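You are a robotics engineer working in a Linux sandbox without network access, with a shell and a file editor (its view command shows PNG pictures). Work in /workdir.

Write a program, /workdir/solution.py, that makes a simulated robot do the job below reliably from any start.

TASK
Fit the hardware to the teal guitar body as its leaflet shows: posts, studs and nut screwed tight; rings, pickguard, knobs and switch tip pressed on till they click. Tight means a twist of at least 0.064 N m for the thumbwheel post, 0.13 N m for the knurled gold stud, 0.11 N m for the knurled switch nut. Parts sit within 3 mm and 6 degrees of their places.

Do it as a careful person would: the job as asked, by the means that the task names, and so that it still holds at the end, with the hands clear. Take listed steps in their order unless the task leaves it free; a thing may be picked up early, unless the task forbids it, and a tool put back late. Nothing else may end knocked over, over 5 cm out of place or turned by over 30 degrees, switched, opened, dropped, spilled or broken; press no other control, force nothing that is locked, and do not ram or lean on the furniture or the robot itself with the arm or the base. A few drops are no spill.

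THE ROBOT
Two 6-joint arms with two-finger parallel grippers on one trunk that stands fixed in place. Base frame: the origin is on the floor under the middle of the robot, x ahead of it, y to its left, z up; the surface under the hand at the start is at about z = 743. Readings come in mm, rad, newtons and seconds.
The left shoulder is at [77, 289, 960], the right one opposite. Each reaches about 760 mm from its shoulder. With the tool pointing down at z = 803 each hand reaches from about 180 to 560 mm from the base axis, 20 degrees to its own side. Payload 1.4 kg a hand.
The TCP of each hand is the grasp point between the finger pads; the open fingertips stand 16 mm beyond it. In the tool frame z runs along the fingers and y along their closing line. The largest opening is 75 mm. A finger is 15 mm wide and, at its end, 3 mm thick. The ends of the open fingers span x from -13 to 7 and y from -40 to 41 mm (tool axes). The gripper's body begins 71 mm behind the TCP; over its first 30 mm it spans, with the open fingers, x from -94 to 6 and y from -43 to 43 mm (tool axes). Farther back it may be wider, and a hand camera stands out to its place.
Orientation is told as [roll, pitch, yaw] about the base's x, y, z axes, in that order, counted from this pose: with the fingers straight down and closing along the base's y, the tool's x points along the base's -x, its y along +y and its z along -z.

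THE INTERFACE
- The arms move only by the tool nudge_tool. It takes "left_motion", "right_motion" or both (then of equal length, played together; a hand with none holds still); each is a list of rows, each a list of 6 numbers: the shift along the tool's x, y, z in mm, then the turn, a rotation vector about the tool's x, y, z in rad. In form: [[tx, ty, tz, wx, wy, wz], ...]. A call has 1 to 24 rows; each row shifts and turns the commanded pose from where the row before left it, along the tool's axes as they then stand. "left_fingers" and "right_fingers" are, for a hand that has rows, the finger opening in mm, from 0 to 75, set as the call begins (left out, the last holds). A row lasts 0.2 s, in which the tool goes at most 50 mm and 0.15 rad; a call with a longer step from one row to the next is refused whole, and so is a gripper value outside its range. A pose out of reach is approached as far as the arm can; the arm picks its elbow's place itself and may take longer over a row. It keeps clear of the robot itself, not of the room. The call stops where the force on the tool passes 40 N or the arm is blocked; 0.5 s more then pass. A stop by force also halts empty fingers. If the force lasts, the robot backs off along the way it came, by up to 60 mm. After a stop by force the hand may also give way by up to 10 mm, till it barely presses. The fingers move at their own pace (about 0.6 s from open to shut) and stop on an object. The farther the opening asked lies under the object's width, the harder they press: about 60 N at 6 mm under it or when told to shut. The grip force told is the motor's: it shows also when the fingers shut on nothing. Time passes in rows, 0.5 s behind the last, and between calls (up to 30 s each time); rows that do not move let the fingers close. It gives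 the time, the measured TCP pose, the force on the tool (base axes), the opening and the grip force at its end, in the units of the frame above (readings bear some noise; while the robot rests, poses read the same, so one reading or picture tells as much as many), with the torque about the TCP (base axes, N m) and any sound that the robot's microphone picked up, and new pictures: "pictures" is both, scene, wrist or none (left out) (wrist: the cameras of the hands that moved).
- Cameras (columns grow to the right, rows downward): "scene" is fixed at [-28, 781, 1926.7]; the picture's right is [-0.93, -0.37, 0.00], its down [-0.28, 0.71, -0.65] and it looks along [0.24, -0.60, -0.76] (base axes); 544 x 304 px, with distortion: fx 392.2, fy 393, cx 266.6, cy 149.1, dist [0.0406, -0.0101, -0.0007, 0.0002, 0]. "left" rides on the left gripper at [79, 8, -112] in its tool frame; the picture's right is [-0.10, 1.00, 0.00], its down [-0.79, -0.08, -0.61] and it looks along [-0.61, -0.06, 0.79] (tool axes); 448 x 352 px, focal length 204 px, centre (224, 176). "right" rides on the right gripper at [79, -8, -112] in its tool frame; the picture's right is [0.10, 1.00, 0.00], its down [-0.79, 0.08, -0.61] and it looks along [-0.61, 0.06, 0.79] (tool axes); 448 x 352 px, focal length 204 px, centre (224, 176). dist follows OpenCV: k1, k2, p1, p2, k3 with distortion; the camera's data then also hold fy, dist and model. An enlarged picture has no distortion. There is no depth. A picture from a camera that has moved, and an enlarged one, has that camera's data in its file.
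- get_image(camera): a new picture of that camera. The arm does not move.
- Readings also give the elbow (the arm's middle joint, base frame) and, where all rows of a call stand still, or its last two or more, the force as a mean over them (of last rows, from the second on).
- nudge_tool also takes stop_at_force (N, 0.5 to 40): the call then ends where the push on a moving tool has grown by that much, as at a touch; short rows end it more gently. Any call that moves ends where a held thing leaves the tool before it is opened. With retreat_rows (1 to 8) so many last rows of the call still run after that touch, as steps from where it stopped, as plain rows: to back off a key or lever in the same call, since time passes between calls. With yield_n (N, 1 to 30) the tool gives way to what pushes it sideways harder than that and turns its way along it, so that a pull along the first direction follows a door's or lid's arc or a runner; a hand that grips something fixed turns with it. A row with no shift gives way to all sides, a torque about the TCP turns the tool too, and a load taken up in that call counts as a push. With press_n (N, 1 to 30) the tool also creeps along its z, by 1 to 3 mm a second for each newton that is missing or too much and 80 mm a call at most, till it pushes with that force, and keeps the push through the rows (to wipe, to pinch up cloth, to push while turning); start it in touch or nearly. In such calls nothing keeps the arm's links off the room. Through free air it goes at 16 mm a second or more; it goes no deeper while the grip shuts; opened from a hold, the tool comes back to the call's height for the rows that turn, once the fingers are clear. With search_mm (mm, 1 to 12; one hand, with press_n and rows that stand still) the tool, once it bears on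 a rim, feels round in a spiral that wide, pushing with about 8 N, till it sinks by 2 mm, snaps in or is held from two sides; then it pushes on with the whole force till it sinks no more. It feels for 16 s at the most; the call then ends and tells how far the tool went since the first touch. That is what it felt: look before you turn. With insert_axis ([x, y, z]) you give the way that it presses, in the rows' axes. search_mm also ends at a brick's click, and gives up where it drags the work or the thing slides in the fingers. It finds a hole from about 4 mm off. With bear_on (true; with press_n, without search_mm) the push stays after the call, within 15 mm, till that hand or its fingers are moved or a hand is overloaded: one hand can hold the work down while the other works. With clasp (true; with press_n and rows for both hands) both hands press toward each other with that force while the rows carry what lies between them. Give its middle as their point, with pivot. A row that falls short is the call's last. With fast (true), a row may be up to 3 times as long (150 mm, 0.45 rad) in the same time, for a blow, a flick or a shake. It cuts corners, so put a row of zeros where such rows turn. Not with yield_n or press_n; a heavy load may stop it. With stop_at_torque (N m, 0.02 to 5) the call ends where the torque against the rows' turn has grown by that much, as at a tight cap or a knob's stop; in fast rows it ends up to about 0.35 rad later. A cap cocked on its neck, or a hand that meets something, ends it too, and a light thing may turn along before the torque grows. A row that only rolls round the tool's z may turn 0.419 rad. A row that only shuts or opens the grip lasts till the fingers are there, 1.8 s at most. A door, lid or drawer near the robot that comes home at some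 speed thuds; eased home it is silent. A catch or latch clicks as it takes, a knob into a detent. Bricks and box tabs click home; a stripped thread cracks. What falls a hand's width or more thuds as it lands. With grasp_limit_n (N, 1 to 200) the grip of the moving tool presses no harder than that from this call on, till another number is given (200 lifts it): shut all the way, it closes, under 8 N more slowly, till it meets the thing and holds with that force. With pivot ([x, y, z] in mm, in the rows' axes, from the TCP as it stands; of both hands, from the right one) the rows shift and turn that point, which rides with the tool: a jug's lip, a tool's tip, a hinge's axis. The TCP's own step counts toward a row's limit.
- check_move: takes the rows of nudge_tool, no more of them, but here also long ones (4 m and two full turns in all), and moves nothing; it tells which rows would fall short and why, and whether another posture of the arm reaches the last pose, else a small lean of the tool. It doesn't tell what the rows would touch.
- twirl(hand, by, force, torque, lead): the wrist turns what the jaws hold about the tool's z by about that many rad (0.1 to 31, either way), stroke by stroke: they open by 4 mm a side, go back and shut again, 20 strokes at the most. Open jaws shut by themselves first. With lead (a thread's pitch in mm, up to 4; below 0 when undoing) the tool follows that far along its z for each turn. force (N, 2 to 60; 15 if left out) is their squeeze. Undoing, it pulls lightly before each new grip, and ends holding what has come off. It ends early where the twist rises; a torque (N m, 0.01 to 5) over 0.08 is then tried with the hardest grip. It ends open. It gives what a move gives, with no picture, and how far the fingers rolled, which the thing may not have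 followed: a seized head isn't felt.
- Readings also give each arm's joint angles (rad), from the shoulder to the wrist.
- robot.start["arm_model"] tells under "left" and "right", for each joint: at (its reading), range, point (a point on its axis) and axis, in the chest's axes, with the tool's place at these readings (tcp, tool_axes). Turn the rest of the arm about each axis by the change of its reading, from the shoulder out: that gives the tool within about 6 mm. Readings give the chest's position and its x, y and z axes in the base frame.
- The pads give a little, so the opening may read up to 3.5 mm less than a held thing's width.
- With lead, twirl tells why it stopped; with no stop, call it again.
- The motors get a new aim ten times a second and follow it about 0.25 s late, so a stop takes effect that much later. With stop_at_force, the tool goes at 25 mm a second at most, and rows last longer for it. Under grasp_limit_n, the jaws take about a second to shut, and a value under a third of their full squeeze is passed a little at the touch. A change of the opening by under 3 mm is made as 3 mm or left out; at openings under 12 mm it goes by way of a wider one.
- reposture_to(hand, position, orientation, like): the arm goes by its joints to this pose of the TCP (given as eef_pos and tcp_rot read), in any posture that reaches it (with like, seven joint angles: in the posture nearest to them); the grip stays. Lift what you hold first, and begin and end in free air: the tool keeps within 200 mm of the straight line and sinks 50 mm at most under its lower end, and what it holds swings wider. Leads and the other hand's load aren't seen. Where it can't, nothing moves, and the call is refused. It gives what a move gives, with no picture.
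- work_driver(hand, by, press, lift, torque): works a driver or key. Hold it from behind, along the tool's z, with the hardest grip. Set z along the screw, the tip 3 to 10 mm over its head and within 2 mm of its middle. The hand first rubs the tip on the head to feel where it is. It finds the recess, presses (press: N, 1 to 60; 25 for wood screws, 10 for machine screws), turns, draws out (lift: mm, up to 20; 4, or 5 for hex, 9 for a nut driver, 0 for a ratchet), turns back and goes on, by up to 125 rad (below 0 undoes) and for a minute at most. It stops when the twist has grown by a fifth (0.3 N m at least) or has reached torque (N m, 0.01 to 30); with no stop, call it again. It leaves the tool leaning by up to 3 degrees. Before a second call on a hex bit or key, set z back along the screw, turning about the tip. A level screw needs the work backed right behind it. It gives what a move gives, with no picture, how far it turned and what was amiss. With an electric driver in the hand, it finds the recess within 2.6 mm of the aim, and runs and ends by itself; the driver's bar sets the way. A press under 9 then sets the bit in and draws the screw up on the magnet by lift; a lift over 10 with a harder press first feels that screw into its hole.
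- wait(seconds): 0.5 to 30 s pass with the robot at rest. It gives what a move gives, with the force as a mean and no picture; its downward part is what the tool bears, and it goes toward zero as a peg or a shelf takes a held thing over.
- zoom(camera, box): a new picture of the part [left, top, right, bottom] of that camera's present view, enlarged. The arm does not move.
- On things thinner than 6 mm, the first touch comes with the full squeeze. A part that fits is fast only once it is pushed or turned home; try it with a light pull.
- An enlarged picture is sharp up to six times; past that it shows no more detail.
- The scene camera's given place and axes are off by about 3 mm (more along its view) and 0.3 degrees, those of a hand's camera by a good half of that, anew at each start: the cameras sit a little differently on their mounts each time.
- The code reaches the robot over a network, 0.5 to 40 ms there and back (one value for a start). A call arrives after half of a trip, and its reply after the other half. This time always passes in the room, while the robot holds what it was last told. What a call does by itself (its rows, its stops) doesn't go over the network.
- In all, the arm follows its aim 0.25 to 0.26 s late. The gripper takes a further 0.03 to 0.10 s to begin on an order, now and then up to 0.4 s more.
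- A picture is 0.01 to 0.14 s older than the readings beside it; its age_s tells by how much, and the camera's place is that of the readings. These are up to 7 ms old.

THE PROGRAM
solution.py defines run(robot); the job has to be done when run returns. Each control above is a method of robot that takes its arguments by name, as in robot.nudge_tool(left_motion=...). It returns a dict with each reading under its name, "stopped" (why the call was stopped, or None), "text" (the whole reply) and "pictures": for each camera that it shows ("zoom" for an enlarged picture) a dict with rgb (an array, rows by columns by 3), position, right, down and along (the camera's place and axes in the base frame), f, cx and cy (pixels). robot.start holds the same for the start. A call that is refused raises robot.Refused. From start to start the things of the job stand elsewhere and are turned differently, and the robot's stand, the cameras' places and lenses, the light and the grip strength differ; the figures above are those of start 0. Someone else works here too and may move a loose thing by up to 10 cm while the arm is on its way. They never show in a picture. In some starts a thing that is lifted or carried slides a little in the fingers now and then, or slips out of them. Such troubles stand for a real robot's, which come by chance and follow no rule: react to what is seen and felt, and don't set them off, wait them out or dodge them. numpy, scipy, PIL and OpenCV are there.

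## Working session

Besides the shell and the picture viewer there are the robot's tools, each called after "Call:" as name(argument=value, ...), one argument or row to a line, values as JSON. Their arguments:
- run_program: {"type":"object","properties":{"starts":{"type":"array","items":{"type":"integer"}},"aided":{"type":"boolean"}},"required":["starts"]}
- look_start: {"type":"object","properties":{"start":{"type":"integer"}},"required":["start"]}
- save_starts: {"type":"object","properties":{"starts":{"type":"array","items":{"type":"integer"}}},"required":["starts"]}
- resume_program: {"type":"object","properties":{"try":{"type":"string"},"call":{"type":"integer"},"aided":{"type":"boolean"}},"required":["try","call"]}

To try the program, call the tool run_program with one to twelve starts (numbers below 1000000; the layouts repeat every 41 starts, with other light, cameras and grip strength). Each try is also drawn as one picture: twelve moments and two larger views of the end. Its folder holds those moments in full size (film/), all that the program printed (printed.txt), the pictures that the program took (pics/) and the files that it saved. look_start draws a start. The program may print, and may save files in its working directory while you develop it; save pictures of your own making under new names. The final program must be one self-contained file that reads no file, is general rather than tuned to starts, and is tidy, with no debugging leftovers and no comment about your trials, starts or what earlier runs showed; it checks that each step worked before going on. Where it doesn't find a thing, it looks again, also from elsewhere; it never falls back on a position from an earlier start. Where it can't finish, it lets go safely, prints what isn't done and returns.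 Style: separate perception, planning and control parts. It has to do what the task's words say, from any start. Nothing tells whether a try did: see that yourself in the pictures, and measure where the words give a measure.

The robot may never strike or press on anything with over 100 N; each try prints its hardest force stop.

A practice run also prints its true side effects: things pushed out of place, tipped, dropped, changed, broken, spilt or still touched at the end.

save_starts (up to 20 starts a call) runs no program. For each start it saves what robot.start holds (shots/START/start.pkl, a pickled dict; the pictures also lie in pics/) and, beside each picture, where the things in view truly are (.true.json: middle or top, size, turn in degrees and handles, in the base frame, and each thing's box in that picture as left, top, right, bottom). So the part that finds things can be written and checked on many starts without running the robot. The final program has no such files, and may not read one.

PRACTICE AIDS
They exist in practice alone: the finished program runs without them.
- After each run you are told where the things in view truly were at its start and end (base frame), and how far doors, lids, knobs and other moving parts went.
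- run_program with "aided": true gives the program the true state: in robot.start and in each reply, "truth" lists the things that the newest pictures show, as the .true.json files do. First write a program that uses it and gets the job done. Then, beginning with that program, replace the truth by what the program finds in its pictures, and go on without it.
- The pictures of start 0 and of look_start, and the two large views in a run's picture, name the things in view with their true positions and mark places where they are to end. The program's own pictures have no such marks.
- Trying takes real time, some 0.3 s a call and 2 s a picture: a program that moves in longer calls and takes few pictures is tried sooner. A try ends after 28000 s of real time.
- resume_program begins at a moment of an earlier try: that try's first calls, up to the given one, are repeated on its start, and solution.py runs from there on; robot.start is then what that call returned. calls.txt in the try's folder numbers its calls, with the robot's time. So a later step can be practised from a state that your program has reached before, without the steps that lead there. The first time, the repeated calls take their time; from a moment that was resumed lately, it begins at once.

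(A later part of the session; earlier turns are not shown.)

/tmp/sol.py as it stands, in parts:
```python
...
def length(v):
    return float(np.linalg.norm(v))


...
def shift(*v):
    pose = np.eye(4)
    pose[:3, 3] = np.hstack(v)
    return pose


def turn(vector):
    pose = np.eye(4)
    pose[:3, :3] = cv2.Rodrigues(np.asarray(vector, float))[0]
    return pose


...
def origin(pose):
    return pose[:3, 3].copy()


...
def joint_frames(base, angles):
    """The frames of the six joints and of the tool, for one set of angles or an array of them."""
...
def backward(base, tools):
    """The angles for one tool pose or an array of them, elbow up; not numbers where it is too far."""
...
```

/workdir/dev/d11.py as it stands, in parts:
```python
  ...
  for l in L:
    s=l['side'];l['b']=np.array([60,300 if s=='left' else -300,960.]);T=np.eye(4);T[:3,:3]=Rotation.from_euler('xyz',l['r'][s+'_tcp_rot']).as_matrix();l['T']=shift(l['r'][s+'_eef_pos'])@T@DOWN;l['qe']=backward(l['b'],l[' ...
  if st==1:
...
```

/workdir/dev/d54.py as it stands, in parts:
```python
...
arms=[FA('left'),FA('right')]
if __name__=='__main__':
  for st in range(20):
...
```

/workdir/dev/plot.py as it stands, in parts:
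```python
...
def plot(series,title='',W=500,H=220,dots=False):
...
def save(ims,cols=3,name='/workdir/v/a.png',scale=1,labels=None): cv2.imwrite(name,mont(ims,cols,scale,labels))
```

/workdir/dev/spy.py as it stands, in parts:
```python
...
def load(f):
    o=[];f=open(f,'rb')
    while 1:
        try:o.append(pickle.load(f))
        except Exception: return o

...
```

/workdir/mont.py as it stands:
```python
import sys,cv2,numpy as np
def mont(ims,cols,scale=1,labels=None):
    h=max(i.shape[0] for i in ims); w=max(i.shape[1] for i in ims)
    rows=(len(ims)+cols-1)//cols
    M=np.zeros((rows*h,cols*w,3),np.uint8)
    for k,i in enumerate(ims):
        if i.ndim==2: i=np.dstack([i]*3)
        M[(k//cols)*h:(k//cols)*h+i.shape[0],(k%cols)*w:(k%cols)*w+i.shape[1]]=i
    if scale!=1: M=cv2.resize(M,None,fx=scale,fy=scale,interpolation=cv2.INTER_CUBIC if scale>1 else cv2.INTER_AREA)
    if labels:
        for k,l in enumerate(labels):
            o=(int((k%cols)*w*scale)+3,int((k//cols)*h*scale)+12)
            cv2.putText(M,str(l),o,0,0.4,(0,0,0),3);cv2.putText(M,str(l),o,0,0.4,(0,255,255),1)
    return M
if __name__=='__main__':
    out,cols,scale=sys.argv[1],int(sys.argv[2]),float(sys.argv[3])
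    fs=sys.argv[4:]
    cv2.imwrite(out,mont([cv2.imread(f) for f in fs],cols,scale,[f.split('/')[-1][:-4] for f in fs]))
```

```bash
cd /workdir; cat src/60_arm.py; cat dev/spy.py dev/steps.py dev/m.sh dev/c.py dev/pick.py dev/ed.py
```

```text
# =====================================================================================================
# CONTROL 1: one arm with soft, sticky joints, and its camera
# =====================================================================================================

STIFFNESS = np.array([80, 80, 80, 10, 10, 10]) * 1e3     # N mm / rad
LAG = np.array([(-4.3, -10, -10, -7, -7.5, -7.5),        # rad by which a motor trails its aim, either way
                (4.3, 7.5, 7, 7, 7.5, 7.5)]) * 1e-3
PLAY = np.array([2.7, 1.2, 0.8, 1.0, 1.4, 0.5]) * 1e-3   # rad by which a link trails its motor
SCATTER = np.array([1.8, 4, 5, 4, 2.5, 2.5]) * 1e-3      # rad by which a joint that moves misses its mark
SHOULDER = np.eye(6)[1]
ROW_LIMITS = np.array([49, 0.148])                       # mm and rad
VIEW = np.array([448, 352])


class Stopped(Trouble):
    """The robot ended a motion early."""


def fewest_joints(jacobian, error):
    """Turns that undo an error with as few joints as will do, since each that moves adds its own scatter."""
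    options = []
    for used in (np.arange(1, 64)[:, None] >> np.arange(6)) & 1:
        part = jacobian * used
        step = np.linalg.solve(part.T @ part + 20 * np.eye(6), part.T @ error)
        options.append((16 * length(part @ step - error) ** 2 + length(part * SCATTER) ** 2, step))
    return min(options, key=lambda option: option[0])[1]


class Arm:
    def __init__(self, robot, side):
        self.robot, self.side, self.sign = robot, side, 1 if side == "left" else -1
        self.base = np.array([60.0, 300.0 * self.sign, 959.9])
        self.mount, self.f = camera_mount(self.sign), robot.start["pictures"][side]["f"]
        self.errors = np.zeros(12)
        self.motors, self.slack = None, np.zeros(6)
        self.trim = np.zeros((2, 6))    # by which the motors are found to trail more than usual
        self.sounds = []
        self.held, self.grip, self.width = None, None, 0.0    # the part in the fingers, its pose and width there
        self.absorb(robot.start)
        self.aim, self.adrift = self.motors.copy(), True

    # ---- readings

    def absorb(self, reply):
        def read(name):
            return np.array(reply[f"{self.side}_{name}"], float)

        q, sign = read("joint angles"), self.sign
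        motors = np.array([-sign * q[0], q[1], q[3], q[4], sign * (q[5] - np.pi / 2), sign * q[6]])
        roll, pitch, yaw = read("tcp_rot")
        by_pose = backward(self.base, shift(read("eef_pos")) @ turn(Z * yaw) @ turn(Y * pitch) @ turn(X * roll) @ DOWN)
        if np.abs(by_pose - motors).max() < 0.008:
            motors = (motors + by_pose) / 2
        if self.motors is not None:
            self.slack = np.clip(self.slack - (motors - self.motors), -PLAY, PLAY)
        self.motors, self.opening, self.moment = motors, float(read("opening")), read("moment")
        self.force = read("mean force" if f"{self.side}_mean force" in reply else "contact_force")
        self.sounds += [str(value) for name, value in reply.items() if "sound" in name or "heard" in name]
        return reply

    @property
    def links(self):
        return self.motors + self.slack

    @property
    def angles(self):
        return self.links + self.errors[:6] + self.errors[6:12] * (self.links - USUAL_ANGLES)

    @property
    def tool(self):
        return forward(self.base, self.angles)

    @property
    def clicked(self):
        return any("snap" in sound or "click" in sound for sound in self.sounds)

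    @property
    def empty(self):
        return self.opening < 0.6 * self.width - 1.6

    def as_read(self, angles):
        return USUAL_ANGLES + (angles - self.errors[:6] - USUAL_ANGLES) / (1 + self.errors[6:12])

    # ---- pictures

    @property
    def screens(self):
        return hand_solids(self.tool, self.opening)

    def finder(self, tool=None):
        """A blank picture with the whole view's geometry."""
        return Picture(np.zeros((*VIEW[::-1], 0)), self.f, VIEW / 2, (self.tool if tool is None else tool) @ self.mount)

    def picture(self, middle=VIEW / 2, zoom=1.0):
        half = VIEW / zoom / 2
        middle = np.clip(middle, half, VIEW - half)
        if zoom > 1.05:
            shot = self.robot.zoom(camera=self.side, box=np.r_[middle - half, middle + half].tolist())["pictures"]["zoom"]
        else:
            shot = self.robot.get_image(camera=self.side)["pictures"][self.side]
        return Picture(shot["rgb"], shot["f"], (shot["cx"], shot["cy"]), self.tool @ self.mount, self.screens)

    def picture_of(self, points, margin):
        """The closest picture that shows the points with so many mm around them."""
        finder = self.finder()
        pixels = np.clip(finder.project(points), 0, VIEW)
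        extent = np.ptp(pixels, axis=0) + 2 * margin * self.f / max(np.median(finder.depth(points)), 50)
        return self.picture((pixels.min(0) + pixels.max(0)) / 2, np.clip((VIEW / extent).min(), 1, 6))

    def panorama(self, zoom=4):
        """The half of the view that the hand leaves free, pieced together from enlarged pictures."""
        tiles = [self.picture(VIEW * (column + 0.5, row + 0.5) / zoom, zoom * 0.99)
                 for row in range((zoom + 1) // 2) for column in range(zoom)]
        return pieced_together(self.picture(), tiles)

    # ---- motion

    def synchronise(self):
        """Give the robot an absolute aim, since rows only ever move it by differences."""
        pose = forward(self.base, self.aim)
        orientation = Rotation.from_matrix((pose @ DOWN)[:3, :3]).as_euler("xyz").tolist()
        try:
            reply = self.robot.reposture_to(hand=self.side, position=origin(pose).tolist(), orientation=orientation)
        except self.robot.Refused:
            return
        self.adrift = bool(self.absorb(reply)["stopped"])

    def rows(self, aims):
        poses = forward(self.base, np.vstack([self.aim, aims]))
        steps = np.linalg.inv(poses[:-1]) @ poses[1:]
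        return np.c_[steps[:, :3, 3], Rotation.from_matrix(steps[:, :3, :3]).as_rotvec()]

    def play(self, aims, opening=None, **options):
        """Send aims for the motors, a fifth of a second each."""
        aims = np.clip(aims, RANGES[:, 0] + 0.004, RANGES[:, 1] - 0.004)
        longest = ROW_LIMITS * (3 if options.get("fast") else 1)
        while (sizes := np.linalg.norm(self.rows(aims).reshape(-1, 2, 3), axis=2) / longest).max() > 1:
            aims = np.vstack([np.linspace(a, b, int(size) + 2)[1:] for a, b, size in zip([self.aim, *aims], aims, sizes.max(1))])
        if opening is not None:
            options[f"{self.side}_fingers"] = float(np.clip(opening, 0, 75))
        for part in np.array_split(aims, -(-len(aims) // 24)):
            reply = self.absorb(self.robot.nudge_tool(**{f"{self.side}_motion": self.rows(part).tolist()}, **options))
            self.aim = part[-1]
            failure = reply["stopped"] or next((name for name in reply if "out of reach" in name), None)
            if failure:
                self.aim, self.adrift = self.motors.copy(), True
                if not reply["stopped"]:
                    self.synchronise()
                raise Stopped(f"the {self.side} arm: {failure}")

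    def lead_at(self, angles):
        """How far below or above the links the aims must lie to move them; the shoulder's share grows with its load."""
        out = length((origin(joint_frames(self.base, angles)[4]) - self.base)[:2])
        return LAG * (1 + SHOULDER * np.interp(out, (280, 420, 490), (0, 0.6, 1.1))) + np.outer([-1, 1], PLAY) + self.trim

    def learn(self, ways, wanted):
        """Take note of how far the joints that were led down (-1) or up (1) fell short."""
        short = np.clip(wanted - self.links, LAG[0], LAG[1])
        self.trim = np.clip(self.trim + 0.25 * short * (ways == [[-1], [1]]), 0.8 * LAG[0], -0.8 * LAG[0])

    def follow(self, path, opening=None, rest=1, free=True, fingers_first=False, **options):
        """Move through true joint angles, with aims that lead by as much as friction and play take up."""
        path = self.as_read(np.asarray(path))
        limits, lead, aims = self.lead_at(path[-1]), self.aim - self.links, []
        for angles, step in zip(path, np.diff(np.vstack([self.links, path]), axis=0)):
            lead = np.clip(np.clip(lead, *limits) + step * np.ptp(limits, axis=0) / 0.001, *limits)
            aims.append(angles + lead)
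        self.play([self.aim] * fingers_first + aims + aims[-1:] * rest, opening, **options)
        if free and rest:
            self.learn(np.select(lead == limits, (-1, 1), 0), path[-1])

    def step(self, turns, free=True, rows=1, **options):
        """Turn some joints a little, while the aims of the others rest in the middle of their friction."""
        limits, wanted, before = self.lead_at(self.motors), self.links + turns, self.motors
        aim = wanted + np.select([turns < 0, turns > 0], limits, limits.mean(0) - self.slack)
        self.play(np.linspace(aim - turns, aim, rows + 1)[1:], **options)
        if free:
            self.learn(np.sign(turns), wanted + np.sign(turns) * SCATTER * (np.abs(self.motors - before) < 0.0008))

    def relax(self, rows=1, **options):
        """Bring all aims to where the joints neither push nor move."""
        self.play(np.linspace(self.aim, self.motors + self.lead_at(self.motors).mean(0), rows + 1)[1:], **options)

    def miss(self, pose, point):
        """The shift of a point on the tool, and the turn, that are still lacking to a pose."""
        return np.r_[apply(pose, point) - apply(self.tool, point), rotvec(pose @ inverse(self.tool))]

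    def settle(self, pose, point, weights, tries=8):
        """Close in on a pose till the weighted miss is under 1."""
        for _ in range(tries):
            error = weights @ self.miss(pose, point)
            say('   settle', _, self.miss(pose, point) * [1, 1, 1, 57, 57, 57], length(error))  #D
            if length(error) < 1:
                break
            self.step(fewest_joints(weights @ jacobian_at(self.base, self.angles, apply(self.tool, point)), error))

    def through(self, poses):
        path = backward(self.base, np.array(poses))
        if leeway(self.as_read(path)).min() < -0.02:
            raise Trouble(f"a pose is out of the {self.side} arm's reach")
        return path

    def line(self, start, end, speed):
        """Angles along a straight line that is eased in and out; speed is in mm a row."""
        span = max(length(origin(end) - origin(start)), 150 * length(rotvec(end @ inverse(start))))
        return self.through([blend(start, end, share) for share in eased(span / speed)])

    def glide(self, pose, speed=12.0, **options):
        self.follow(self.line(self.tool, pose, speed), **options)

    def push(self, pose, point, force):
        """Aim so far beyond a pose that the joints' springs press a point of the tool down with a force (N)."""
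        angles = self.through(pose)
        give = -force * jacobian_at(self.base, angles, apply(pose, point))[2] / STIFFNESS
        aim = self.as_read(angles) + give + np.clip(give, *self.lead_at(angles))
        self.play(np.vstack([np.linspace(self.aim, aim, 7)[1:], aim, aim]))
"""dev wrapper: logs calls and pictures of the run into its folder"""
import lib
from lib import *
CAP=[3300]
class Spy:
    def __init__(s,robot):
        s._r=robot;s.start=robot.start;s.Refused=robot.Refused;s.n=0;s.T={};s.t0=time.time();s.last=robot.start;s.t=0;s.truth=robot.start.get('truth')
        s.out=open('notes.txt','w');s.calls=open('calls.pkl','wb');s.pics=open('pics.pkl','wb');s.np=0;lib.SPY=s
    def say(s,*a): print('[%d %.0fs]'%(s.n,s.t),*[round(x,2) if isinstance(x,float) else x for x in a],file=s.out,flush=True)
    def __getattr__(s,name):
        def call(**kw):
            t=time.time();s.n+=1
            if s.n>CAP[0]: raise SystemError('cap')
            try: r=getattr(s._r,name)(**kw)
            except s.Refused as e: s.say('REFUSED',name,e);raise
            dt=time.time()-t;e=s.T.setdefault(name,[0,0]);e[0]+=1;e[1]+=dt;s.last=r;s.t=r.get('t',s.t);s.truth=r.get('truth') or s.truth
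            pickle.dump((s.n,name,kw,dt,{k:v for k,v in r.items() if k not in('pictures','text')}),s.calls)
            odd={k:v for k,v in r.items() if not k.startswith(('left_','right_','chest')) and k not in('t','text','pictures','truth','taken') and 'joints allow' not in k and 'f, cx' not in k and 'stops so far' not in k and v is not None}
            if odd and name!='check_move': s.say('   >>',name,odd)
            return r
        return call
    def done(s):
        s.say('real %.0f cpu %.0f'%(time.time()-s.t0,time.process_time()),{k:(v[0],round(v[1])) for k,v in s.T.items()});s.calls.close();s.pics.close()
def load(f):
    o=[];f=open(f,'rb')
    while 1:
        try:o.append(pickle.load(f))
        except Exception: return o

class _P(pickle.Pickler):
    def persistent_id(s,o): return 'robot' if isinstance(o,Spy) else o.name if isinstance(o,Kind) else None
def checkpoint(R,tag):
    _P(open(f'state_{lib.SPY.n}.pkl','wb')).dump(R);say('CHECKPOINT',tag,lib.SPY.n)
def restore(spy,run,n):
    class U(pickle.Unpickler):
        def persistent_load(s,i): return spy if i=='robot' else KINDS[i]
    R=U(open(f'/workdir/runs/{run}/state_{n}.pkl','rb')).load()
    if spy: spy.n=n
    return R
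def truth(name): return [(t['centre'],t.get('tilt'),t.get('yaw'),t['foot_top_z']) for t in lib.SPY.truth or [] if name in t['name']]
from spy import *
def steps(F,I):
    for i in I:
        kind,seat=STEPS[i];say('=====',i,kind.name)
        try: F.do_step(kind,seat)
        except Trouble as e: say('FAILED',e)
        except SystemError: raise
        except Exception:
            import traceback;say('CRASH',''.join(l for l in traceback.format_exc().splitlines(1) if not l.startswith('    ')));F.free_hands()
        checkpoint(F,'done %d'%i)
def begin(robot):
    F=Fitter(robot);F.surveyor.calibrate();F.surveyor.look_over();checkpoint(F,'surveyed');say('missing',[p.kind.name for p in F.bench.missing]);return F
ST=int(os.getcwd().split('start')[-1]) if 'start' in os.getcwd() else None
def twist_test(F,i,n=16):
    kind,seat=STEPS[i];part=next(p for p in F.bench.parts if p.seat is not None and np.allclose(p.seat,seat))
    sw=best_sweep(F.robot.arms,F.bench,part,seat);arm=sw.arm;h=Hand(F.robot,arm,part);W=np.diag([0.6, 0.6, 0.8, 20, 20, 15])
    F.robot.travel(arm,sw.pose(sw.first,30),sw.opening+10)
    for rise,loose in ((15,4),(1,1),(0,1)):
        h.look(seat,loose);arm.glide(sw.pose(sw.first,rise),6,opening=sw.opening);arm.settle(sw.pose(sw.first,rise),PAD,W,5)
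    arm.play([arm.aim],0)
    def tr():
        arm.picture();return min(truth(kind.name.split()[-1]),key=lambda t:length(np.array(t[0])-part.middle))
    say('TW0',tr(),arm.moment,arm.force)
    for yaw in sw.yaw-np.arange(1,n)*0.025:
        h.stroke(sw,yaw,yaw,rest=0,free=False)
        say('TW',(arm.aim-arm.motors)*1e3,np.degrees(sw.yaw),int(arm.moment[2]*1000),arm.force,tr(),arm.sounds)
    arm.grip=inverse(arm.tool)@part.pose;h.let_go();say('TWend',tr())
#!/bin/bash
# m.sh run include-regex [from] [to] [width]
cat /workdir/runs/$1/notes.txt | awk -v a=${3:-0} -v b=${4:-99999} '{n=substr($1,2)+0; if(substr($1,1,1)=="[")m=n; if(m>=a&&m<=b)print}' | grep -E "$2" | sed -E 's/ +/ /g; s/\[ /[/g; s/([0-9]\.[0-9])[0-9]/\1/g; s/\.0\b//g' | cut -c1-${5:-150}
"""c.py run from to: calls"""
from spy import *
run,a,b=sys.argv[1:4]
for n,name,kw,dt,r in load(f'/workdir/runs/{run}/calls.pkl'):
    if int(a)<=n<=int(b) and name in('nudge_tool','reposture_to'):
        s=kw.get('hand') or ('left' if 'left_motion' in kw else 'right');q=np.array(r[s+'_joint angles'])[[0,1,3,4,5,6]]
        m=np.array(kw.get(s+'_motion',[[0]*6]))
        print(n,name[:3],s[0],len(m),np.round(m.sum(0),2).tolist() if os.environ.get('M') else '',kw.get(s+'_fingers',''),np.round(r[s+'_eef_pos']).astype(int),np.round(q,2).tolist(),np.round(r[s+'_contact_force']).astype(int),r[s+'_opening'],[v[:170] for k,v in r.items() if 'reach' in k])
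"""pick.py W run:n[:R] ... : nearest kept picture at or before call n; R = half-size mm (0 = whole)"""
from spy import *; from plot import *
W=int(sys.argv[1]);ims=[];lab=[];C={}
for a in sys.argv[2:]:
    run,n,*R=a.split(':');run=run if '_' in run else os.environ['RUN']+'_start'+run
    D=C.setdefault(run,None) or load(f'/workdir/runs/{run}/pics.pkl');C[run]=D
    d=[d for d in D if d['n']<=int(n) and (R==['0'] or 'kind' in d)][-1];p=unpack(d['pic']);it=[]
    if 'kind' in d:
        sh=KINDS[d['kind']].shape;r=float(R[0]) if R else sh.radius*1.1+9;it=[(sh,d['pose'])]
        if r: p=p.toward(apply(d['pose'],sh.middle),r,2*r/W)
    elif d['tag']=='body': it=[(BODY,d['pose'])]
    ims.append(draw(p,[] if os.environ.get('RAW') else it,k=W/p.size[0]));lab.append('%s:%d'%(run.split('start')[1],d['n']))
save(ims,max(1,min(len(ims),1500//W)),labels=lab)
import glob
def sub(f,*pairs):
    p=glob.glob(f'/workdir/src/{f}*')[0] if '/' not in f else f;s=open(p).read()
    for a,b in zip(pairs[::2],pairs[1::2]):
        if isinstance(a,tuple):
            i=s.index(a[0]);j=s.index(a[1],i+1) if a[1] else len(s);s=s[:i]+b+s[j:]
        else:
            assert s.count(a)==1,(s.count(a),a);s=s.replace(a,b)
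    open(p,'w').write(s)
```

View /workdir/v/a.png

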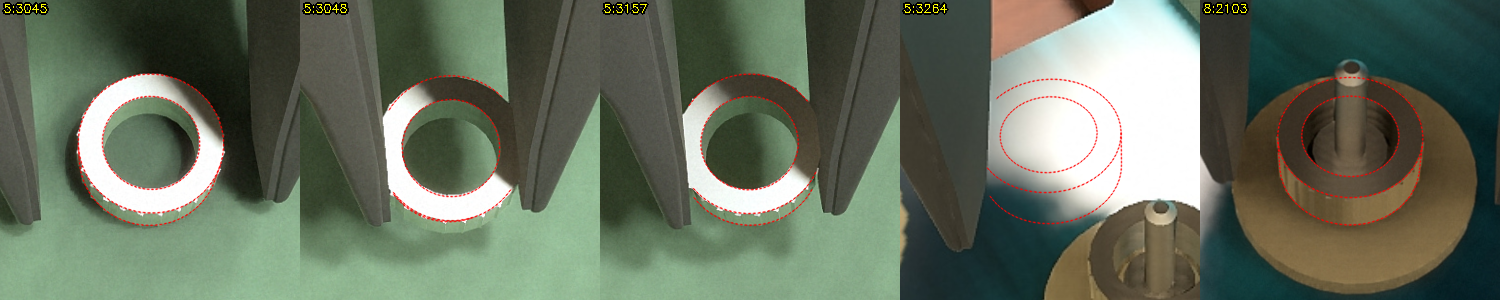

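```bash
cd /workdir/dev; cat lib.py plot.py | head -80; ./m.sh 033_start5 '' 3000 3110 | grep -v settle | head -70
```

```text
import glob,sys,os
for _f in sorted(glob.glob(os.environ.get('SRC','/workdir/src')+'/*.py')):
    exec(compile(open(_f).read(),_f,'exec'),globals())
import pickle,time,json
np.set_printoptions(precision=2,suppress=True,linewidth=200)
cv2.setNumThreads(1)
def topic(p):
    c=np.eye(4);c[:3,:3]=Rotation.from_matrix(np.stack([p['right'],p['down'],p['along']],1)).as_matrix();c[:3,3]=p['position']
    return Picture(p['rgb'],p['f'],(p['cx'],p['cy']),c)
def draw(pic,items,screens=(),k=1,crop=None,flip=True):
    im=cv2.resize(pic.rgb[...,::-1],None,fx=k,fy=k,interpolation=cv2.INTER_CUBIC)
    U=[]
    for n,(sh,pose) in enumerate(items):
        P,T,S=sh.outline_from(pose,pic.eye,[*screens,*pic.hand],pic.shows)
        if not len(P): continue
        a=pic.project(P-T*S[:,None]*.25)*k-.5;b=pic.project(P+T*S[:,None]*.25)*k-.5;U.append(a)
        for u,v in zip(a,b): cv2.line(im,tuple(map(int,u*16)),tuple(map(int,v*16)),[(0,0,255),(255,0,255),(255,0,0)][n%3],1,cv2.LINE_AA,4)
    if crop and U:
        c=(U[0].min(0)+U[0].max(0))/2;im=cv2.getRectSubPix(im,crop,(float(int(c[0])),float(int(c[1]))))
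    return np.ascontiguousarray(im[::-1,::-1] if flip else im)
SPY=None
def say(*a):
    a=[round(float(x),2) if isinstance(x,(float,np.floating)) else x for x in a]
    SPY.say(*a) if SPY else print(*a)
def pack(p): return (cv2.imencode('.jpg',p.rgb[...,::-1],[1,97,cv2.IMWRITE_JPEG_SAMPLING_FACTOR,0x111111])[1],p.f,p.centre,p.camera,[s.corners for s in p.hand])
def unpack(t): return Picture(np.ascontiguousarray(cv2.imdecode(t[0],1)[...,::-1]),*t[1:4],[Solid(c) for c in t[4]])
def keep(tag,p,**kw):
    if SPY: pickle.dump(dict(tag=tag,n=SPY.n,pic=pack(p),**kw),SPY.pics);SPY.pics.flush()
KINDS={k.name:k for k,_ in STEPS}
def six(T): return np.r_[origin(T),np.degrees(rotvec(T))]
job_run=run;del run
import numpy as np,cv2,sys
sys.path.insert(0,'/workdir')
from mont import mont
COL=[(200,0,0),(0,0,220),(0,150,0),(0,150,200),(180,0,180),(120,120,0),(0,0,0)]
def plot(series,title='',W=500,H=220,dots=False):
    im=np.full((H,W,3),255,np.uint8)
    S=[(np.arange(len(s)),np.array(s,float)) if not isinstance(s,tuple) else (np.array(s[0],float),np.array(s[1],float)) for s in series]
    x0=min(np.nanmin(s[0]) for s in S);x1=max(np.nanmax(s[0]) for s in S)+1e-9;y0=min(np.nanmin(s[1]) for s in S);y1=max(np.nanmax(s[1]) for s in S)+1e-9
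    X=lambda x:(45+(x-x0)/(x1-x0)*(W-55)); Y=lambda y:(H-18-(y-y0)/(y1-y0)*(H-36))
    for v in np.linspace(y0,y1,5):
        cv2.line(im,(45,int(Y(v))),(W,int(Y(v))),(225,225,225));cv2.putText(im,'%.4g'%v,(0,int(Y(v))+3),0,.33,(0,0,0))
    for v in np.linspace(x0,x1,5): cv2.putText(im,'%.4g'%v,(int(X(v))-22,H-4),0,.33,(0,0,0))
    for k,(x,y) in enumerate(S):
        m=np.isfinite(y);P=np.stack([X(x[m]),Y(y[m])],1).astype(np.int32)
        if dots:
            for p in P: cv2.circle(im,tuple(map(int,p)),2,COL[k%7],-1)
        else: cv2.polylines(im,[P],False,COL[k%7],1,cv2.LINE_AA)
    cv2.putText(im,title,(60,12),0,.4,(0,0,0))
    return im
def save(ims,cols=3,name='/workdir/v/a.png',scale=1,labels=None): cv2.imwrite(name,mont(ims,cols,scale,labels))
[3001 3672s] grip sup 0.8 change [-0.1 0. 0 0. 0 -0] y [-0.1 -0.1 16.5]
[3002 3672s] body sup 0.9 moved [0.1 -0.2 0. ] [-0.1 -0.3 0] sd [0 0 0]
[3002 3672s] at [-1.2 -1.5 30.3 -0.4 0.5 0] F [0.1 -0.1 0.1] open 31.5
[3005 3674s] grip sup 0.8 change [0 0. -0 -0 -0 -0] y [-0.1 -0.1 16.6 ]
[3006 3674s] body sup 0.9 moved [-0.1 0 -0.2] [-0.1 -0.3 0. ] sd [0 0 0]
[3006 3674s] at [0 -0.3 30.6 -0.2 0.2 0.1] F [0.6 0.1 -0.3] open 31.5
[3008 3675s] grip sup 0.8 change [0 -0 -0 -0 -0. -0] y [-0.1 -0.1 16.6]
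[3009 3675s] body sup 0.8 moved [0 -0.1 0.2] [-0.1 -0.3 -0] sd [0 0 0]
[3009 3675s] at [-1 -1.9 23 -0.9 0.7 0.1] F [0. 0.2 1. ] open 31.5
[3011 3677s] grip sup 0.8 change [0 0. -0 -0 0 -0] y [-0.1 -0.1 16.6]
[3012 3677s] body sup 0.8 moved [-0. 0.1 0.4] [-0.1 -0.3 0] sd [0 0 0]
[3012 3677s] at [0.6 0.2 11.8 0. 0 -0.2] F [0.7 0.6 0.8] open 31.5
[3014 3678s] grip sup 0.8 change [-0 -0 0 -0 0 -0] y [-0.1 -0.1 16.6]
[3015 3678s] body sup 0.9 moved [-0.1 -0.2 -0.7] [-0.1 -0.3 -0] sd [0 0 0]
[3015 3678s] at [0.2 0 9.7 -0.1 0.1 -0.2] F [-1.3 -0.5 2.4] open 31.5
[3015 3678s] MISSED
[3017 3684s] grip sup 0.8 change [-0 0 0 0 -0 -0] y [-0.1 -0.1 16.5]
[3018 3684s] body sup 0.9 moved [0.1 0.1 0.6] [-0.2 -0.4 -0] sd [0 0 0]
[3018 3684s] at [-0.4 0.4 7.4 0 0.1 0] F [-1.8 -0.9 -0.1] open 31.5
[3020 3685s] grip sup 0.9 change [0.1 0 -0 0 -0 -0] y [-0.2 -0.1 16.7]
[3021 3685s] body sup 0.8 moved [-0.1 -0 -0.3 ] [-0.1 -0.4 0] sd [0 0 0]
[3021 3685s] at [-0.1 0.5 1 0.1 0 -0] F [0.2 -0.2 1.2] open 31.5
[3022 3688s] pressed 4 [1.4 0.9 6.9] [] [-0.6 0 0.1 0 0.1 -0. ]
[3024 3689s] grip sup 0.9 change [0 -0. -0 -0. -0 0] y [-0.2 -0.1 16.7]
[3025 3689s] body sup 0.9 moved [-0.7 -0.1 -0.7] [-0.2 -0.3 -0] sd [0 0 0]
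[3025 3689s] at [0 0.5 0.7 0.1 -0 -0. ] F [0.6 0.3 0.7] open 31.5
[3028 3692s] attitude 0 0.9 75.5 [(0, 0.9, 76)]
[3028 3692s] part 15 sup 0.9 hue 0.8 merit 0.9 moved [0.7 0.1 0.5] lean 0 foot 45.1
[3029 3692s] body sup 0.8 moved [1 0.3 0.7] [-0 -0.4 0.1] sd [0 0 0]
[3029 3692s] at [-0.1 0.3 0.5 -0.1 0.4 -0] F [0.4 0.6 -1.5] open 49.8
[3029 3692s] CHECKPOINT done 17 3029
[3029 3692s] ===== 18 switch nut
[3029 3692s] plan switch nut n 96 total 4 pick 0.4 put 3.6 left tilt -0.3 -0.3 from [307.4 536.8 743.6] to 0 [447.5 -136.9 790.1] mins [0. inf] [3.2 0
[3034 3703s] attitude 0.1 0.8 50.9 [(0.2, 0.9, 51), (1.6, 0.2, -34)]
[3034 3703s] part 18 sup 0.8 hue 1 merit 0.8 moved [-0.7 -3 -2.9] lean 0.1 foot -5.2
[3034 3703s] plan switch nut n 1 total 3.8 pick 0.1 put 3.6 left tilt -0.1 -0.3 from [306.7 533.7 740.7 ] to 0 [447.5 -136.9 790.1] mins [0. inf] [3.2
[3036 3705s] part 5 sup 0.9 hue 0.6 merit 0.8 moved [-1 0.7 2.7] lean 0 foot -2.5
[3036 3705s] take 12.9 [-1.5 0.1 1.5] [-1.3 -0.4 1.8]
[3038 3706s] part 5 sup 0.8 hue 0.6 merit 0.8 moved [-0.2 -0.3 -0.2] lean 0 foot -2.7
[3038 3706s] take 12.9 [-0.5 -0 -2.2] [1.3 1.3 -0.8]
[3045 3711s] part 5 sup 0.9 hue 0.8 merit 0.9 moved [-0.2 0.2 0] lean 0 foot -2.6
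[3045 3711s] take 0 [-0.3 -0.4 -0.9 ] [0.2 0.9 0. ]
[3046 3712s] closed 16.7 19.2 [-0.1 -1.1 1.5]
[3047 3714s] lifted 16 15.8 [-0.8 0.4 -1.6]
[3048 3714s] slid? 0.6 0.6
[3048 3714s] grip sup 0.6 change [0.8 -2.5 -4.6 -10.7 -5.3 -0.1] y [-6.9 -0.5 19]
[3048 3714s] TROUBLE the switch nut cannot be put there as it is held [('fit_part', 72), ('bring', 143), ('handiest', 231)]
[3050 3718s] lifted 35 34.6 [0. 1.7 -0.5]
[3053 3721s] slid? 0.7 0.7
[3053 3721s] grip sup 0.7 change [0 -0.1 -0.6 -1.1 -0.5 0] y [-7.3 -0.5 19.5]
[3055 3724s] down [-9.1 -4.2 -6 -1.1 2.3 -0] [-1.5 24.2 -1.1 1.7 -5.4 0.7] [9.3 13.5 3.6 8.4 10.6 7.9]
[3058 3727s] attitude 0 0.9 43.1 [(0, 0.9, 56), (1.7, 0.1, -23)]
[3058 3727s] part 10 sup 0.9 hue 1 merit 0.9 moved [-0.6 2.2 4] lean 0 foot -2
[3064 3737s] body again 0.6 [1.8 0.2 1.7 -1.7 0.9 -0.6]
[3068 3744s] attitude 0 0.8 51.2 [(0, 0.8, 51), (1.6, 0.2, -34)]
[3068 3744s] part 18 sup 0.8 hue 1 merit 0.8 moved [1.7 1.9 -0.9] lean 0 foot -2.9
[3068 3744s] plan switch nut n 95 total 4.3 pick 0.6 put 3.6 left tilt -0.3 -0.3 from [254.1 548 743] to 0 [446.6 -139.7 791] mins [0. inf] [3.3 0]
[3071 3751s] attitude 0.1 0.9 54.9 [(0.1, 0.9, 55), (1.5, 0.2, -32)]
[3071 3751s] part 18 sup 0.9 hue 1 merit 0.9 moved [-1.1 -2.7 -0.4] lean 0.1 foot -3.4
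[3071 3751s] plan switch nut n 1 total 4 pick 0.3 put 3.6 left tilt -0.2 -0.3 from [253 545.2 742.5] to 0 [446.6 -139.7 791] mins [0.1 inf] [3.3 0]
[3074 3755s] attitude 0.1 0.8 50.4 [(0.2, 0.9, 51), (1.6, 0.2, -31)]
[3074 3755s] part 18 sup 0.8 hue 1 merit 0.8 moved [1 -0.6 -2] lean 0.1 foot -5.3
[3074 3755s] plan switch nut n 1 total 3.8 pick 0.1 put 3.6 left tilt -0.2 -0.3 from [254.1 544.6 740.5] to 0 [446.6 -139.7 791] mins [0.1 inf] [3.3 0
[3076 3757s] part 5 sup 0.7 hue 1 merit 0.7 moved [-0.1 1.1 1.8] lean 0 foot -3.6
[3076 3757s] take 13.1 [0 1.1 1.1] [0.5 -1. 1.9]
[3079 3759s] part 5 sup 0.9 hue 1 merit 0.9 moved [-0.8 -0.7 0] lean 0.1 foot -3.5
[3079 3759s] take 13.1 [-0.5 -0.1 0.8] [-1.8 -0.9 0.7]
[3081 3760s] part 5 sup 0.8 hue 1 merit 0.8 moved [0.3 -1 -2] lean 0.1 foot -5.5
[3081 3760s] take 13.1 [-0.8 -0.7 -2.7 ] [1.3 0.4 -0.5]
[3088 3765s] part 5 sup 0.7 hue 1 merit 0.7 moved [-0.5 1.8 2.5] lean 0 foot -3
```

```bash
cd /workdir/dev; ./m.sh 033_start0 ' at |TROUBLE|pressed|MISSED|=====|closed|sweep|stopped|plan|FAILED' 640 930 140 | head -90
```

```text
[642 762s] closed 15.3 17.2 [4.2 1.9 0.1]
[645 766s] at [0.1 -0.1 1.5 -0.1 -0.2 -60.3] F [1.2 1.3 -1. ] open 33.3
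[648 777s] closed 15.2 17.2 [0.4 0.7 -0.3]
[651 781s] at [0.1 -0.3 0.7 -0.1 -0.3 -59.9] F [1.4 1.6 0.2] open 33.2
[654 790s] closed 15.2 17.2 [4.9 0.8 0.6]
[657 794s] at [0.1 -0.2 0.1 -0.1 -0.3 -60.3] F [1.9 1.2 -0.6] open 33.2
[663 803s] >> nudge_tool {'stopped': 'stopped in row 4 (right hand): the torque grew by the amount asked; the commanded pose is now the meas
[663 803s] stopped 16.6 0.3 2.7 -1.4
[663 803s] closed 15.2 17.2 [-2.9 -1. -0.4]
[663 803s] closed 15.2 17.2 [-2.9 -1. -0.4]
[665 808s] >> nudge_tool {'stopped': 'stopped in row 4 (right hand): the torque grew by the amount asked; the commanded pose is now the meas
[665 808s] stopped 19 2.5 2.7 -1.4
[665 808s] closed 15.1 17.2 [1.5 0.3 1.7]
[674 814s] at [0 -0.1 -0.2 -0.3 -0.1 -0.6] F [-0.4 -0.3 -0.1] open 33.1
[674 814s] ===== 2 tailpiece
[674 814s] plan tailpiece n 1 total 1.8 pick 0.4 put 1.3 left tilt 0.2 0.2 from [566.7 183.4 745.3] to 0 [412.3 -23.7 785.8] mins [0.4 inf] 
[681 828s] plan tailpiece n 1 total 1.7 pick 0.4 put 1.3 left tilt 0.2 0.2 from [565.6 179.5 745.1] to 0 [412.3 -23.7 785.8] mins [0.4 inf] 
[690 836s] closed 17.1 17.2 [-2 0.7 0. ]
[696 842s] at [3.2 4. 10.8 0.5 -0.6 -0. ] F [-2.2 1.4 -0.2] open 17.1
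[699 844s] at [0.7 1.5 3.8 0.4 -0.1 -0] F [-2.7 1.1 -0.6] open 17.1
[705 847s] at [0.4 -0.2 4.3 -0 -0.1 0] F [-2.6 2.2 -0.2] open 17.1
[711 850s] at [-1. -0.3 6.9 -0 0.3 -0.1] F [0.6 0.2 -0.8] open 17.1
[716 853s] at [-0.4 -0.7 4.9 -0 -0.2 -0] F [-2.2 2. 0. ] open 17.1
[719 854s] at [0.1 -0 0.5 0.1 -0.4 -0] F [-0.7 0.6 1.7] open 17.1
[722 855s] at [0 -0.2 0.5 -0 -0.2 -0] F [1.1 -1.2 -1.7] open 17.1
[723 858s] pressed 4 [1.3 -1.1 7.2] [] [-0.2 0.1 -0.4 0 -0.1 -0]
[726 859s] at [-0 -0.1 0.4 0.1 -0 0] F [0.3 0.9 -1. ] open 17.1
[730 862s] at [-0.1 -0.1 0.5 0.3 -0 0] F [1.2 -1.6 -0.8] open 33.1
[730 862s] ===== 3 gold stud
[730 862s] plan gold stud n 1 total 1 pick 0.1 put 0.8 left tilt 0.2 0.2 from [366.7 118.9 749.1] to 0 [455.3 -25.4 776] mins [0. 0.2] [0.8 
[733 867s] plan gold stud n 1 total 0.9 pick 0.4 put 0.4 right tilt 0.2 0.2 from [365.3 114.5 752.3] to 0 [455.3 -25.4 776] mins [0. 0.1] [0
[739 879s] plan gold stud n 1 total 0.9 pick 0.4 put 0.4 right tilt 0.2 0.2 from [361.8 117.4 756.3] to 0 [455.3 -25.4 776] mins [0. 0.1] [0
[746 885s] closed 17.2 19.2 [-1.8 -3. 0.1]
[752 891s] at [1.2 -0.7 20.5 0.2 0 0.2] F [0.4 0.3 0.5] open 17.2
[755 892s] at [0.8 -0.5 14.6 -0 0 0.1] F [-2. -2.2 -0.4] open 17.2
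[762 896s] at [0 1.2 14.8 0 0.1 4.2] F [4.7 3.5 -0.3] open 17.2
[765 898s] at [0 0.3 6.8 -0.2 0 4.2] F [-3.8 -3.2 0.6] open 17.2
[768 899s] at [-1.3 -0.4 9.2 0.1 0.8 0.6] F [2.5 0.2 -0.1] open 17.2
[769 902s] pressed 4 [-1.6 -1.1 6.3] [] [-0.6 -1.3 7.8 -0 0.6 0.3]
[772 903s] at [-1.3 -0.5 9.2 0.1 0.7 0.1] F [3.2 0.7 0.3] open 17.1
[773 905s] pressed 7 [-2.3 -2.1 7.4] [] [-1.2 -1.5 8.2 -0.3 0.6 0.1]
[776 907s] at [-1.3 -0.6 9.2 0 0.7 0.1] F [-4.7 -4. -1.6] open 17.1
[777 909s] pressed 10 [-0.5 -0.6 11.6 ] [] [-1.3 -0.7 8.1 -0.2 0.6 0.1]
[780 910s] at [-1.3 -0.6 9.3 0 0.7 0.1] F [-1.5 -0.7 -1.4] open 17.1
[780 910s] TROUBLE the gold stud sticks on its way down [('fit_part', 74), ('insert', 213)]
[795 928s] at [-0.4 -0.6 9.3 0 0.8 30.2] F [-3.3 -3. -1.2] open 75
[795 928s] sweep right 0.1 1
[799 941s] at [-0.3 -0.4 9.5 0 0.2 29.9 ] F [-1.4 -2.2 -0.5] open 45
[802 942s] at [-0.4 -0.3 9.6 0 -0 30] F [3.3 2.3 0.2] open 35
[807 945s] at [-0.4 -0.3 9.3 0.1 -0. 30] F [2. 1.4 1. ] open 35
[810 950s] closed 17.2 19.2 [5.1 3.2 0.7]
[812 954s] closed 17.2 19.2 [-1.1 -1.9 -0.7]
[814 959s] closed 17.3 19.2 [-0.2 -0.7 -0.9]
[816 964s] closed 17.3 19.2 [0.6 0.1 0.9]
[819 966s] at [-0.5 -0.6 8.7 0. -0 30.7] F [-0.6 -0.7 0.3] open 35.3
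[822 971s] closed 17.1 19.2 [1.6 0.7 -0.3]
[824 976s] closed 17.1 19.2 [5.7 3.2 -0.8]
[828 982s] closed 17.1 19.2 [4.2 1.3 -1.7]
[832 989s] closed 17.1 19.2 [1.5 0.6 -0.6]
[835 991s] at [-0.4 -0.5 8 -0. -0.1 31] F [-5. -4.3 0.4] open 35.1
[839 996s] closed 17.2 19.2 [5.1 2.8 0.3]
[842 1001s] closed 17.2 19.2 [4. 1.1 0.5]
[848 1008s] >> nudge_tool {'stopped': 'stopped in row 5 (right hand): the torque grew by the amount asked; the commanded pose is now the mea
[848 1008s] stopped 10.7 0.3 0.5 -0.5
[848 1008s] closed 19.6 19.2 [-1.4 -0.8 -0.1]
[858 1015s] closed 19.5 19.2 [1.2 2.4 -0.8]
[864 1023s] closed 17.1 19.2 [-1. -1.4 0.7]
[870 1031s] closed 0 19.2 [3.2 0.8 -1.1]
[870 1031s] TROUBLE the fingers missed the gold stud [('fit_part', 86), ('screw', 257), ('check_grip', 66)]
[883 1045s] at [-0.2 -0.6 7.5 0.1 0.2 31.4] F [3.6 1.8 0.8] open 75
[883 1045s] sweep right 0.1 1
[887 1057s] at [-0.2 -0.6 7.2 0.2 0.2 31.4] F [-3.3 -2.6 0.1] open 45
[891 1059s] at [-0.4 -0.3 7 0 -0 31] F [-2.6 -1.8 -0.5] open 35
[896 1062s] at [-0.4 -0.2 6.8 0 -0 31.1] F [-1.5 -1.6 -0.9] open 35
[899 1067s] closed 17.1 19.2 [1.7 1. 0.1]
[903 1073s] closed 17.1 19.2 [2.4 2. 1.2]
[906 1079s] closed 17.1 19.2 [-0.6 -0.6 -0.5]
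[908 1084s] closed 17.1 19.2 [6.6 2.9 -0.6]
[911 1085s] at [-0.4 -0.4 6.1 0 -0 31.3] F [-0.9 -0.8 0.1] open 35.1
[916 1091s] closed 16.9 19.2 [5.9 2.4 -0.5]
[922 1099s] closed 0 19.2 [4.5 2.9 0.1]
[922 1099s] TROUBLE the fingers missed the gold stud [('fit_part', 86), ('screw', 257), ('check_grip', 66)]
```

```bash
cd /workdir/dev; python c.py 033_start0 755 769; python c.py 033_start0 843 870; ./m.sh 033_start0 'settle' 843 870 | head -24; RUN=033 python pick.py 370 0:765 0:780 0:835:40 0:883:40
```

```text
756 nud r 1   [461 -21 830] [0.59, 0.87, 1.17, 0.88, 1.69, 0.7] [-2 -1  0] 17.2 []
757 nud r 1   [461 -22 831] [0.59, 0.87, 1.17, 0.88, 1.68, 0.65] [4 3 0] 17.2 []
758 nud r 1   [460 -22 830] [0.59, 0.87, 1.17, 0.88, 1.67, 0.61] [-1 -2 -1] 17.2 []
759 nud r 1   [461 -23 830] [0.59, 0.87, 1.17, 0.87, 1.67, 0.59] [-2 -1 -1] 17.2 []
760 nud r 1   [460 -22 832] [0.59, 0.87, 1.17, 0.87, 1.67, 0.57] [5 4 0] 17.2 []
763 nud r 4   [460 -22 822] [0.59, 0.89, 1.16, 0.87, 1.67, 0.57] [-4 -3  1] 17.2 []
766 nud r 4   [460 -21 824] [0.6, 0.88, 1.17, 0.87, 1.68, 0.64] [2 0 0] 17.2 []
769 nud r 8   [459 -22 821] [0.6, 0.89, 1.16, 0.88, 1.69, 0.65] [-2 -1  6] 17.1 []
843 nud r 6  35.2 [454 -18 812] [0.61, 1.07, 0.86, 1.1, 1.56, 0.12] [-1 -1  0] 35.2 []
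844 nud r 1   [458 -20 812] [0.6, 1.07, 0.86, 1.09, 1.56, 0.12] [-2 -1  0] 35.2 []
845 nud r 1   [458 -20 810] [0.6, 1.07, 0.87, 1.08, 1.57, 0.12] [4 3 0] 35.2 []
846 nud r 1   [458 -20 814] [0.6, 1.07, 0.85, 1.1, 1.57, 0.12] [-5 -2  0] 35.2 []
847 nud r 1   [457 -21 809] [0.6, 1.07, 0.87, 1.08, 1.56, 0.12] [5 3 1] 35.2 []
848 nud r 9  0.0 [458 -20 811] [0.59, 1.07, 0.87, 1.09, 1.59, 0.29] [-1 -1  0] 19.6 []
849 nud r 1   [460 -22 813] [0.58, 1.07, 0.86, 1.1, 1.58, 0.31] [-3 -2 -1] 19.6 []
850 nud r 1   [459 -19 813] [0.59, 1.07, 0.86, 1.1, 1.58, 0.33] [1 0 0] 19.6 []
851 nud r 1   [459 -19 814] [0.59, 1.07, 0.86, 1.1, 1.59, 0.35] [ 0  1 -2] 19.6 []
852 nud r 1   [460 -20 814] [0.58, 1.07, 0.86, 1.1, 1.59, 0.38] [ 3  2 -1] 19.5 []
853 nud r 1   [461 -21 814] [0.58, 1.07, 0.86, 1.1, 1.59, 0.4] [ 0  1 -2] 19.5 []
854 nud r 1   [458 -20 814] [0.58, 1.06, 0.89, 1.09, 1.6, 0.43] [-4 -4 -2] 19.5 []
855 nud r 1   [461 -22 813] [0.58, 1.06, 0.87, 1.1, 1.6, 0.45] [3 2 1] 19.5 []
856 nud r 1   [460 -20 814] [0.58, 1.05, 0.88, 1.09, 1.6, 0.47] [5 4 0] 19.5 []
857 nud r 1   [461 -21 811] [0.58, 1.07, 0.87, 1.1, 1.6, 0.5] [-5 -3 -1] 19.5 []
858 nud r 1   [462 -22 812] [0.57, 1.06, 0.89, 1.09, 1.61, 0.52] [ 1  2 -1] 19.5 []
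859 nud r 4  35.2 [458 -21 812] [0.6, 1.07, 0.86, 1.1, 1.56, 0.12] [-1  0  0] 35.5 []
860 nud r 1   [458 -20 812] [0.6, 1.07, 0.86, 1.09, 1.56, 0.12] [-2 -2  0] 35.5 []
861 nud r 1   [459 -20 812] [0.6, 1.07, 0.86, 1.09, 1.56, 0.12] [2 1 0] 35.5 []
862 nud r 1   [458 -20 812] [0.6, 1.07, 0.86, 1.09, 1.56, 0.12] [1 0 1] 35.5 []
863 nud r 1   [458 -19 812] [0.6, 1.07, 0.86, 1.09, 1.56, 0.12] [0 0 0] 35.5 []
864 nud r 10  0.0 [463 -24 812] [0.54, 1.0, 1.0, 1.08, 1.64, 1.14] [-1 -1  1] 17.1 []
865 nud r 6  35.2 [462 -16 813] [0.6, 1.08, 0.85, 1.08, 1.57, 0.12] [2 1 1] 35.1 []
866 nud r 1   [462 -18 812] [0.6, 1.08, 0.85, 1.08, 1.56, 0.12] [6 5 2] 35.1 []
867 nud r 1   [462 -17 810] [0.6, 1.08, 0.86, 1.07, 1.56, 0.12] [3 2 0] 35.1 []
868 nud r 1   [460 -19 810] [0.6, 1.08, 0.86, 1.08, 1.56, 0.12] [-2 -1  0] 35.1 []
869 nud r 1   [460 -19 811] [0.6, 1.08, 0.86, 1.08, 1.56, 0.12] [-2 -1 -2] 35.1 []
870 nud r 10  0.0 [473 -20 814] [0.54, 1.0, 0.99, 1.04, 1.66, 1.16] [ 3  1 -1] 0.0 []
[843 1003s] settle 0 [3 -0.4 -0.4 0.2 -0.3 -0.2] 1.9
[844 1004s] settle 1 [1.7 -0.4 -0.4 0 -0.1 -0.1] 1.1
[845 1005s] settle 2 [0.9 -0.7 1.4 -0 0 -0.1] 1.3
[846 1006s] settle 3 [1.2 -0.6 -2.1 0 -0 -0] 1.8
[859 1017s] settle 0 [-1 2.2 -1. -0 -0 0.1] 1.7
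[860 1018s] settle 1 [-0.7 1.4 -0.9 -0 -0 0] 1.2
[861 1018s] settle 2 [-0.8 1.3 -1 -0.1 0 0] 1.2
[862 1019s] settle 3 [-0.7 1 -1 -0.1 0 0] 1.1
[865 1025s] settle 0 [-4.8 -2.4 -1.9 -0.5 1 0.2 ] 3.6
[866 1026s] settle 1 [-4.1 -2.5 -1.3 -0.6 0.8 0.1] 3.1
[867 1027s] settle 2 [-3.8 -2.5 0.6 -0.6 0.8 0.1] 2.8
[868 1027s] settle 3 [-1.6 -1.3 0.5 -0.4 0.3 0.1] 1.3
```

View /workdir/v/a.png

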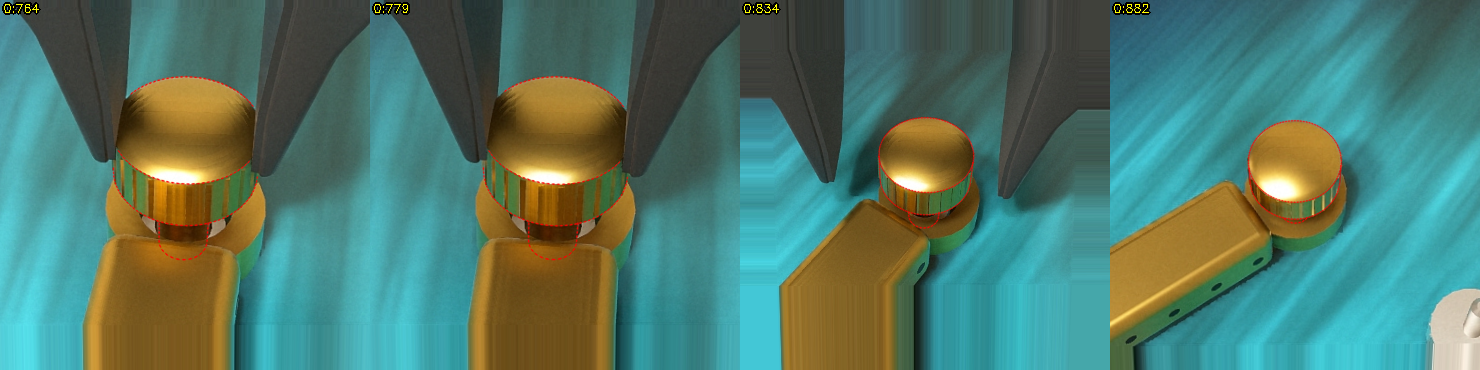

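```bash
cd /workdir/dev; cat > d80.py <<'E'
from spy import *; from plot import *
def replay(run):
    out=[];aim={};mot={}
    for n,name,kw,dt,r in load(f'/workdir/runs/{run}/calls.pkl'):
        if name not in('nudge_tool','reposture_to'): continue
        s=kw.get('hand') or ('left' if 'left_motion' in kw else 'right');sg=1 if s=='left' else -1;base=np.array([60.,300*sg,959.9])
        q=np.array(r[s+'_joint angles']);m=np.array([-sg*q[0],q[1],q[3],q[4],sg*(q[5]-np.pi/2),sg*q[6]])
        ro,p,y=r[s+'_tcp_rot'];b=backward(base,shift(r[s+'_eef_pos'])@turn(Z*y)@turn(Y*p)@turn(X*ro)@DOWN)
        if np.abs(b-m).max()<.008:m=(m+b)/2
        if name=='reposture_to':
            ro,p,y=kw['orientation'];aim[s]=shift(kw['position'])@turn(Z*y)@turn(Y*p)@turn(X*ro)@DOWN
        elif aim.get(s) is not None:
            a0=backward(base,aim[s]);rows=kw[s+'_motion']
            for row in rows: aim[s]=aim[s]@shift(row[:3])@turn(row[3:])
            if r['stopped']: aim[s]=None
            else:
                o=length((origin(joint_frames(base,m)[4])-base)[:2])
                out.append((n,sg,len(rows),o,*a0,*backward(base,aim[s]),*mot[s],*m))
        mot[s]=m
    return np.array(out)
if __name__=='__main__':
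  ims=[]
  for st in (0,4,7):
    D=replay(f'033_start{st}');D=D[D[:,2]==1]
    for j in (1,2,3):
        S=[]
        for lo,hi in ((0,380),(380,440),(440,600)):
            d=D[(D[:,3]>lo)&(D[:,3]<hi)];x=(d[:,10+j]-d[:,16+j])*1e3;y=(d[:,22+j]-d[:,16+j])*1e3;k=abs(x)<40
            if k.any():S.append((x[k],y[k]))
        ims.append(plot(S,f'start {st} joint {j}',500,300,True))
  save(ims,3)
E
python d80.py
```

```text
(no output)
```

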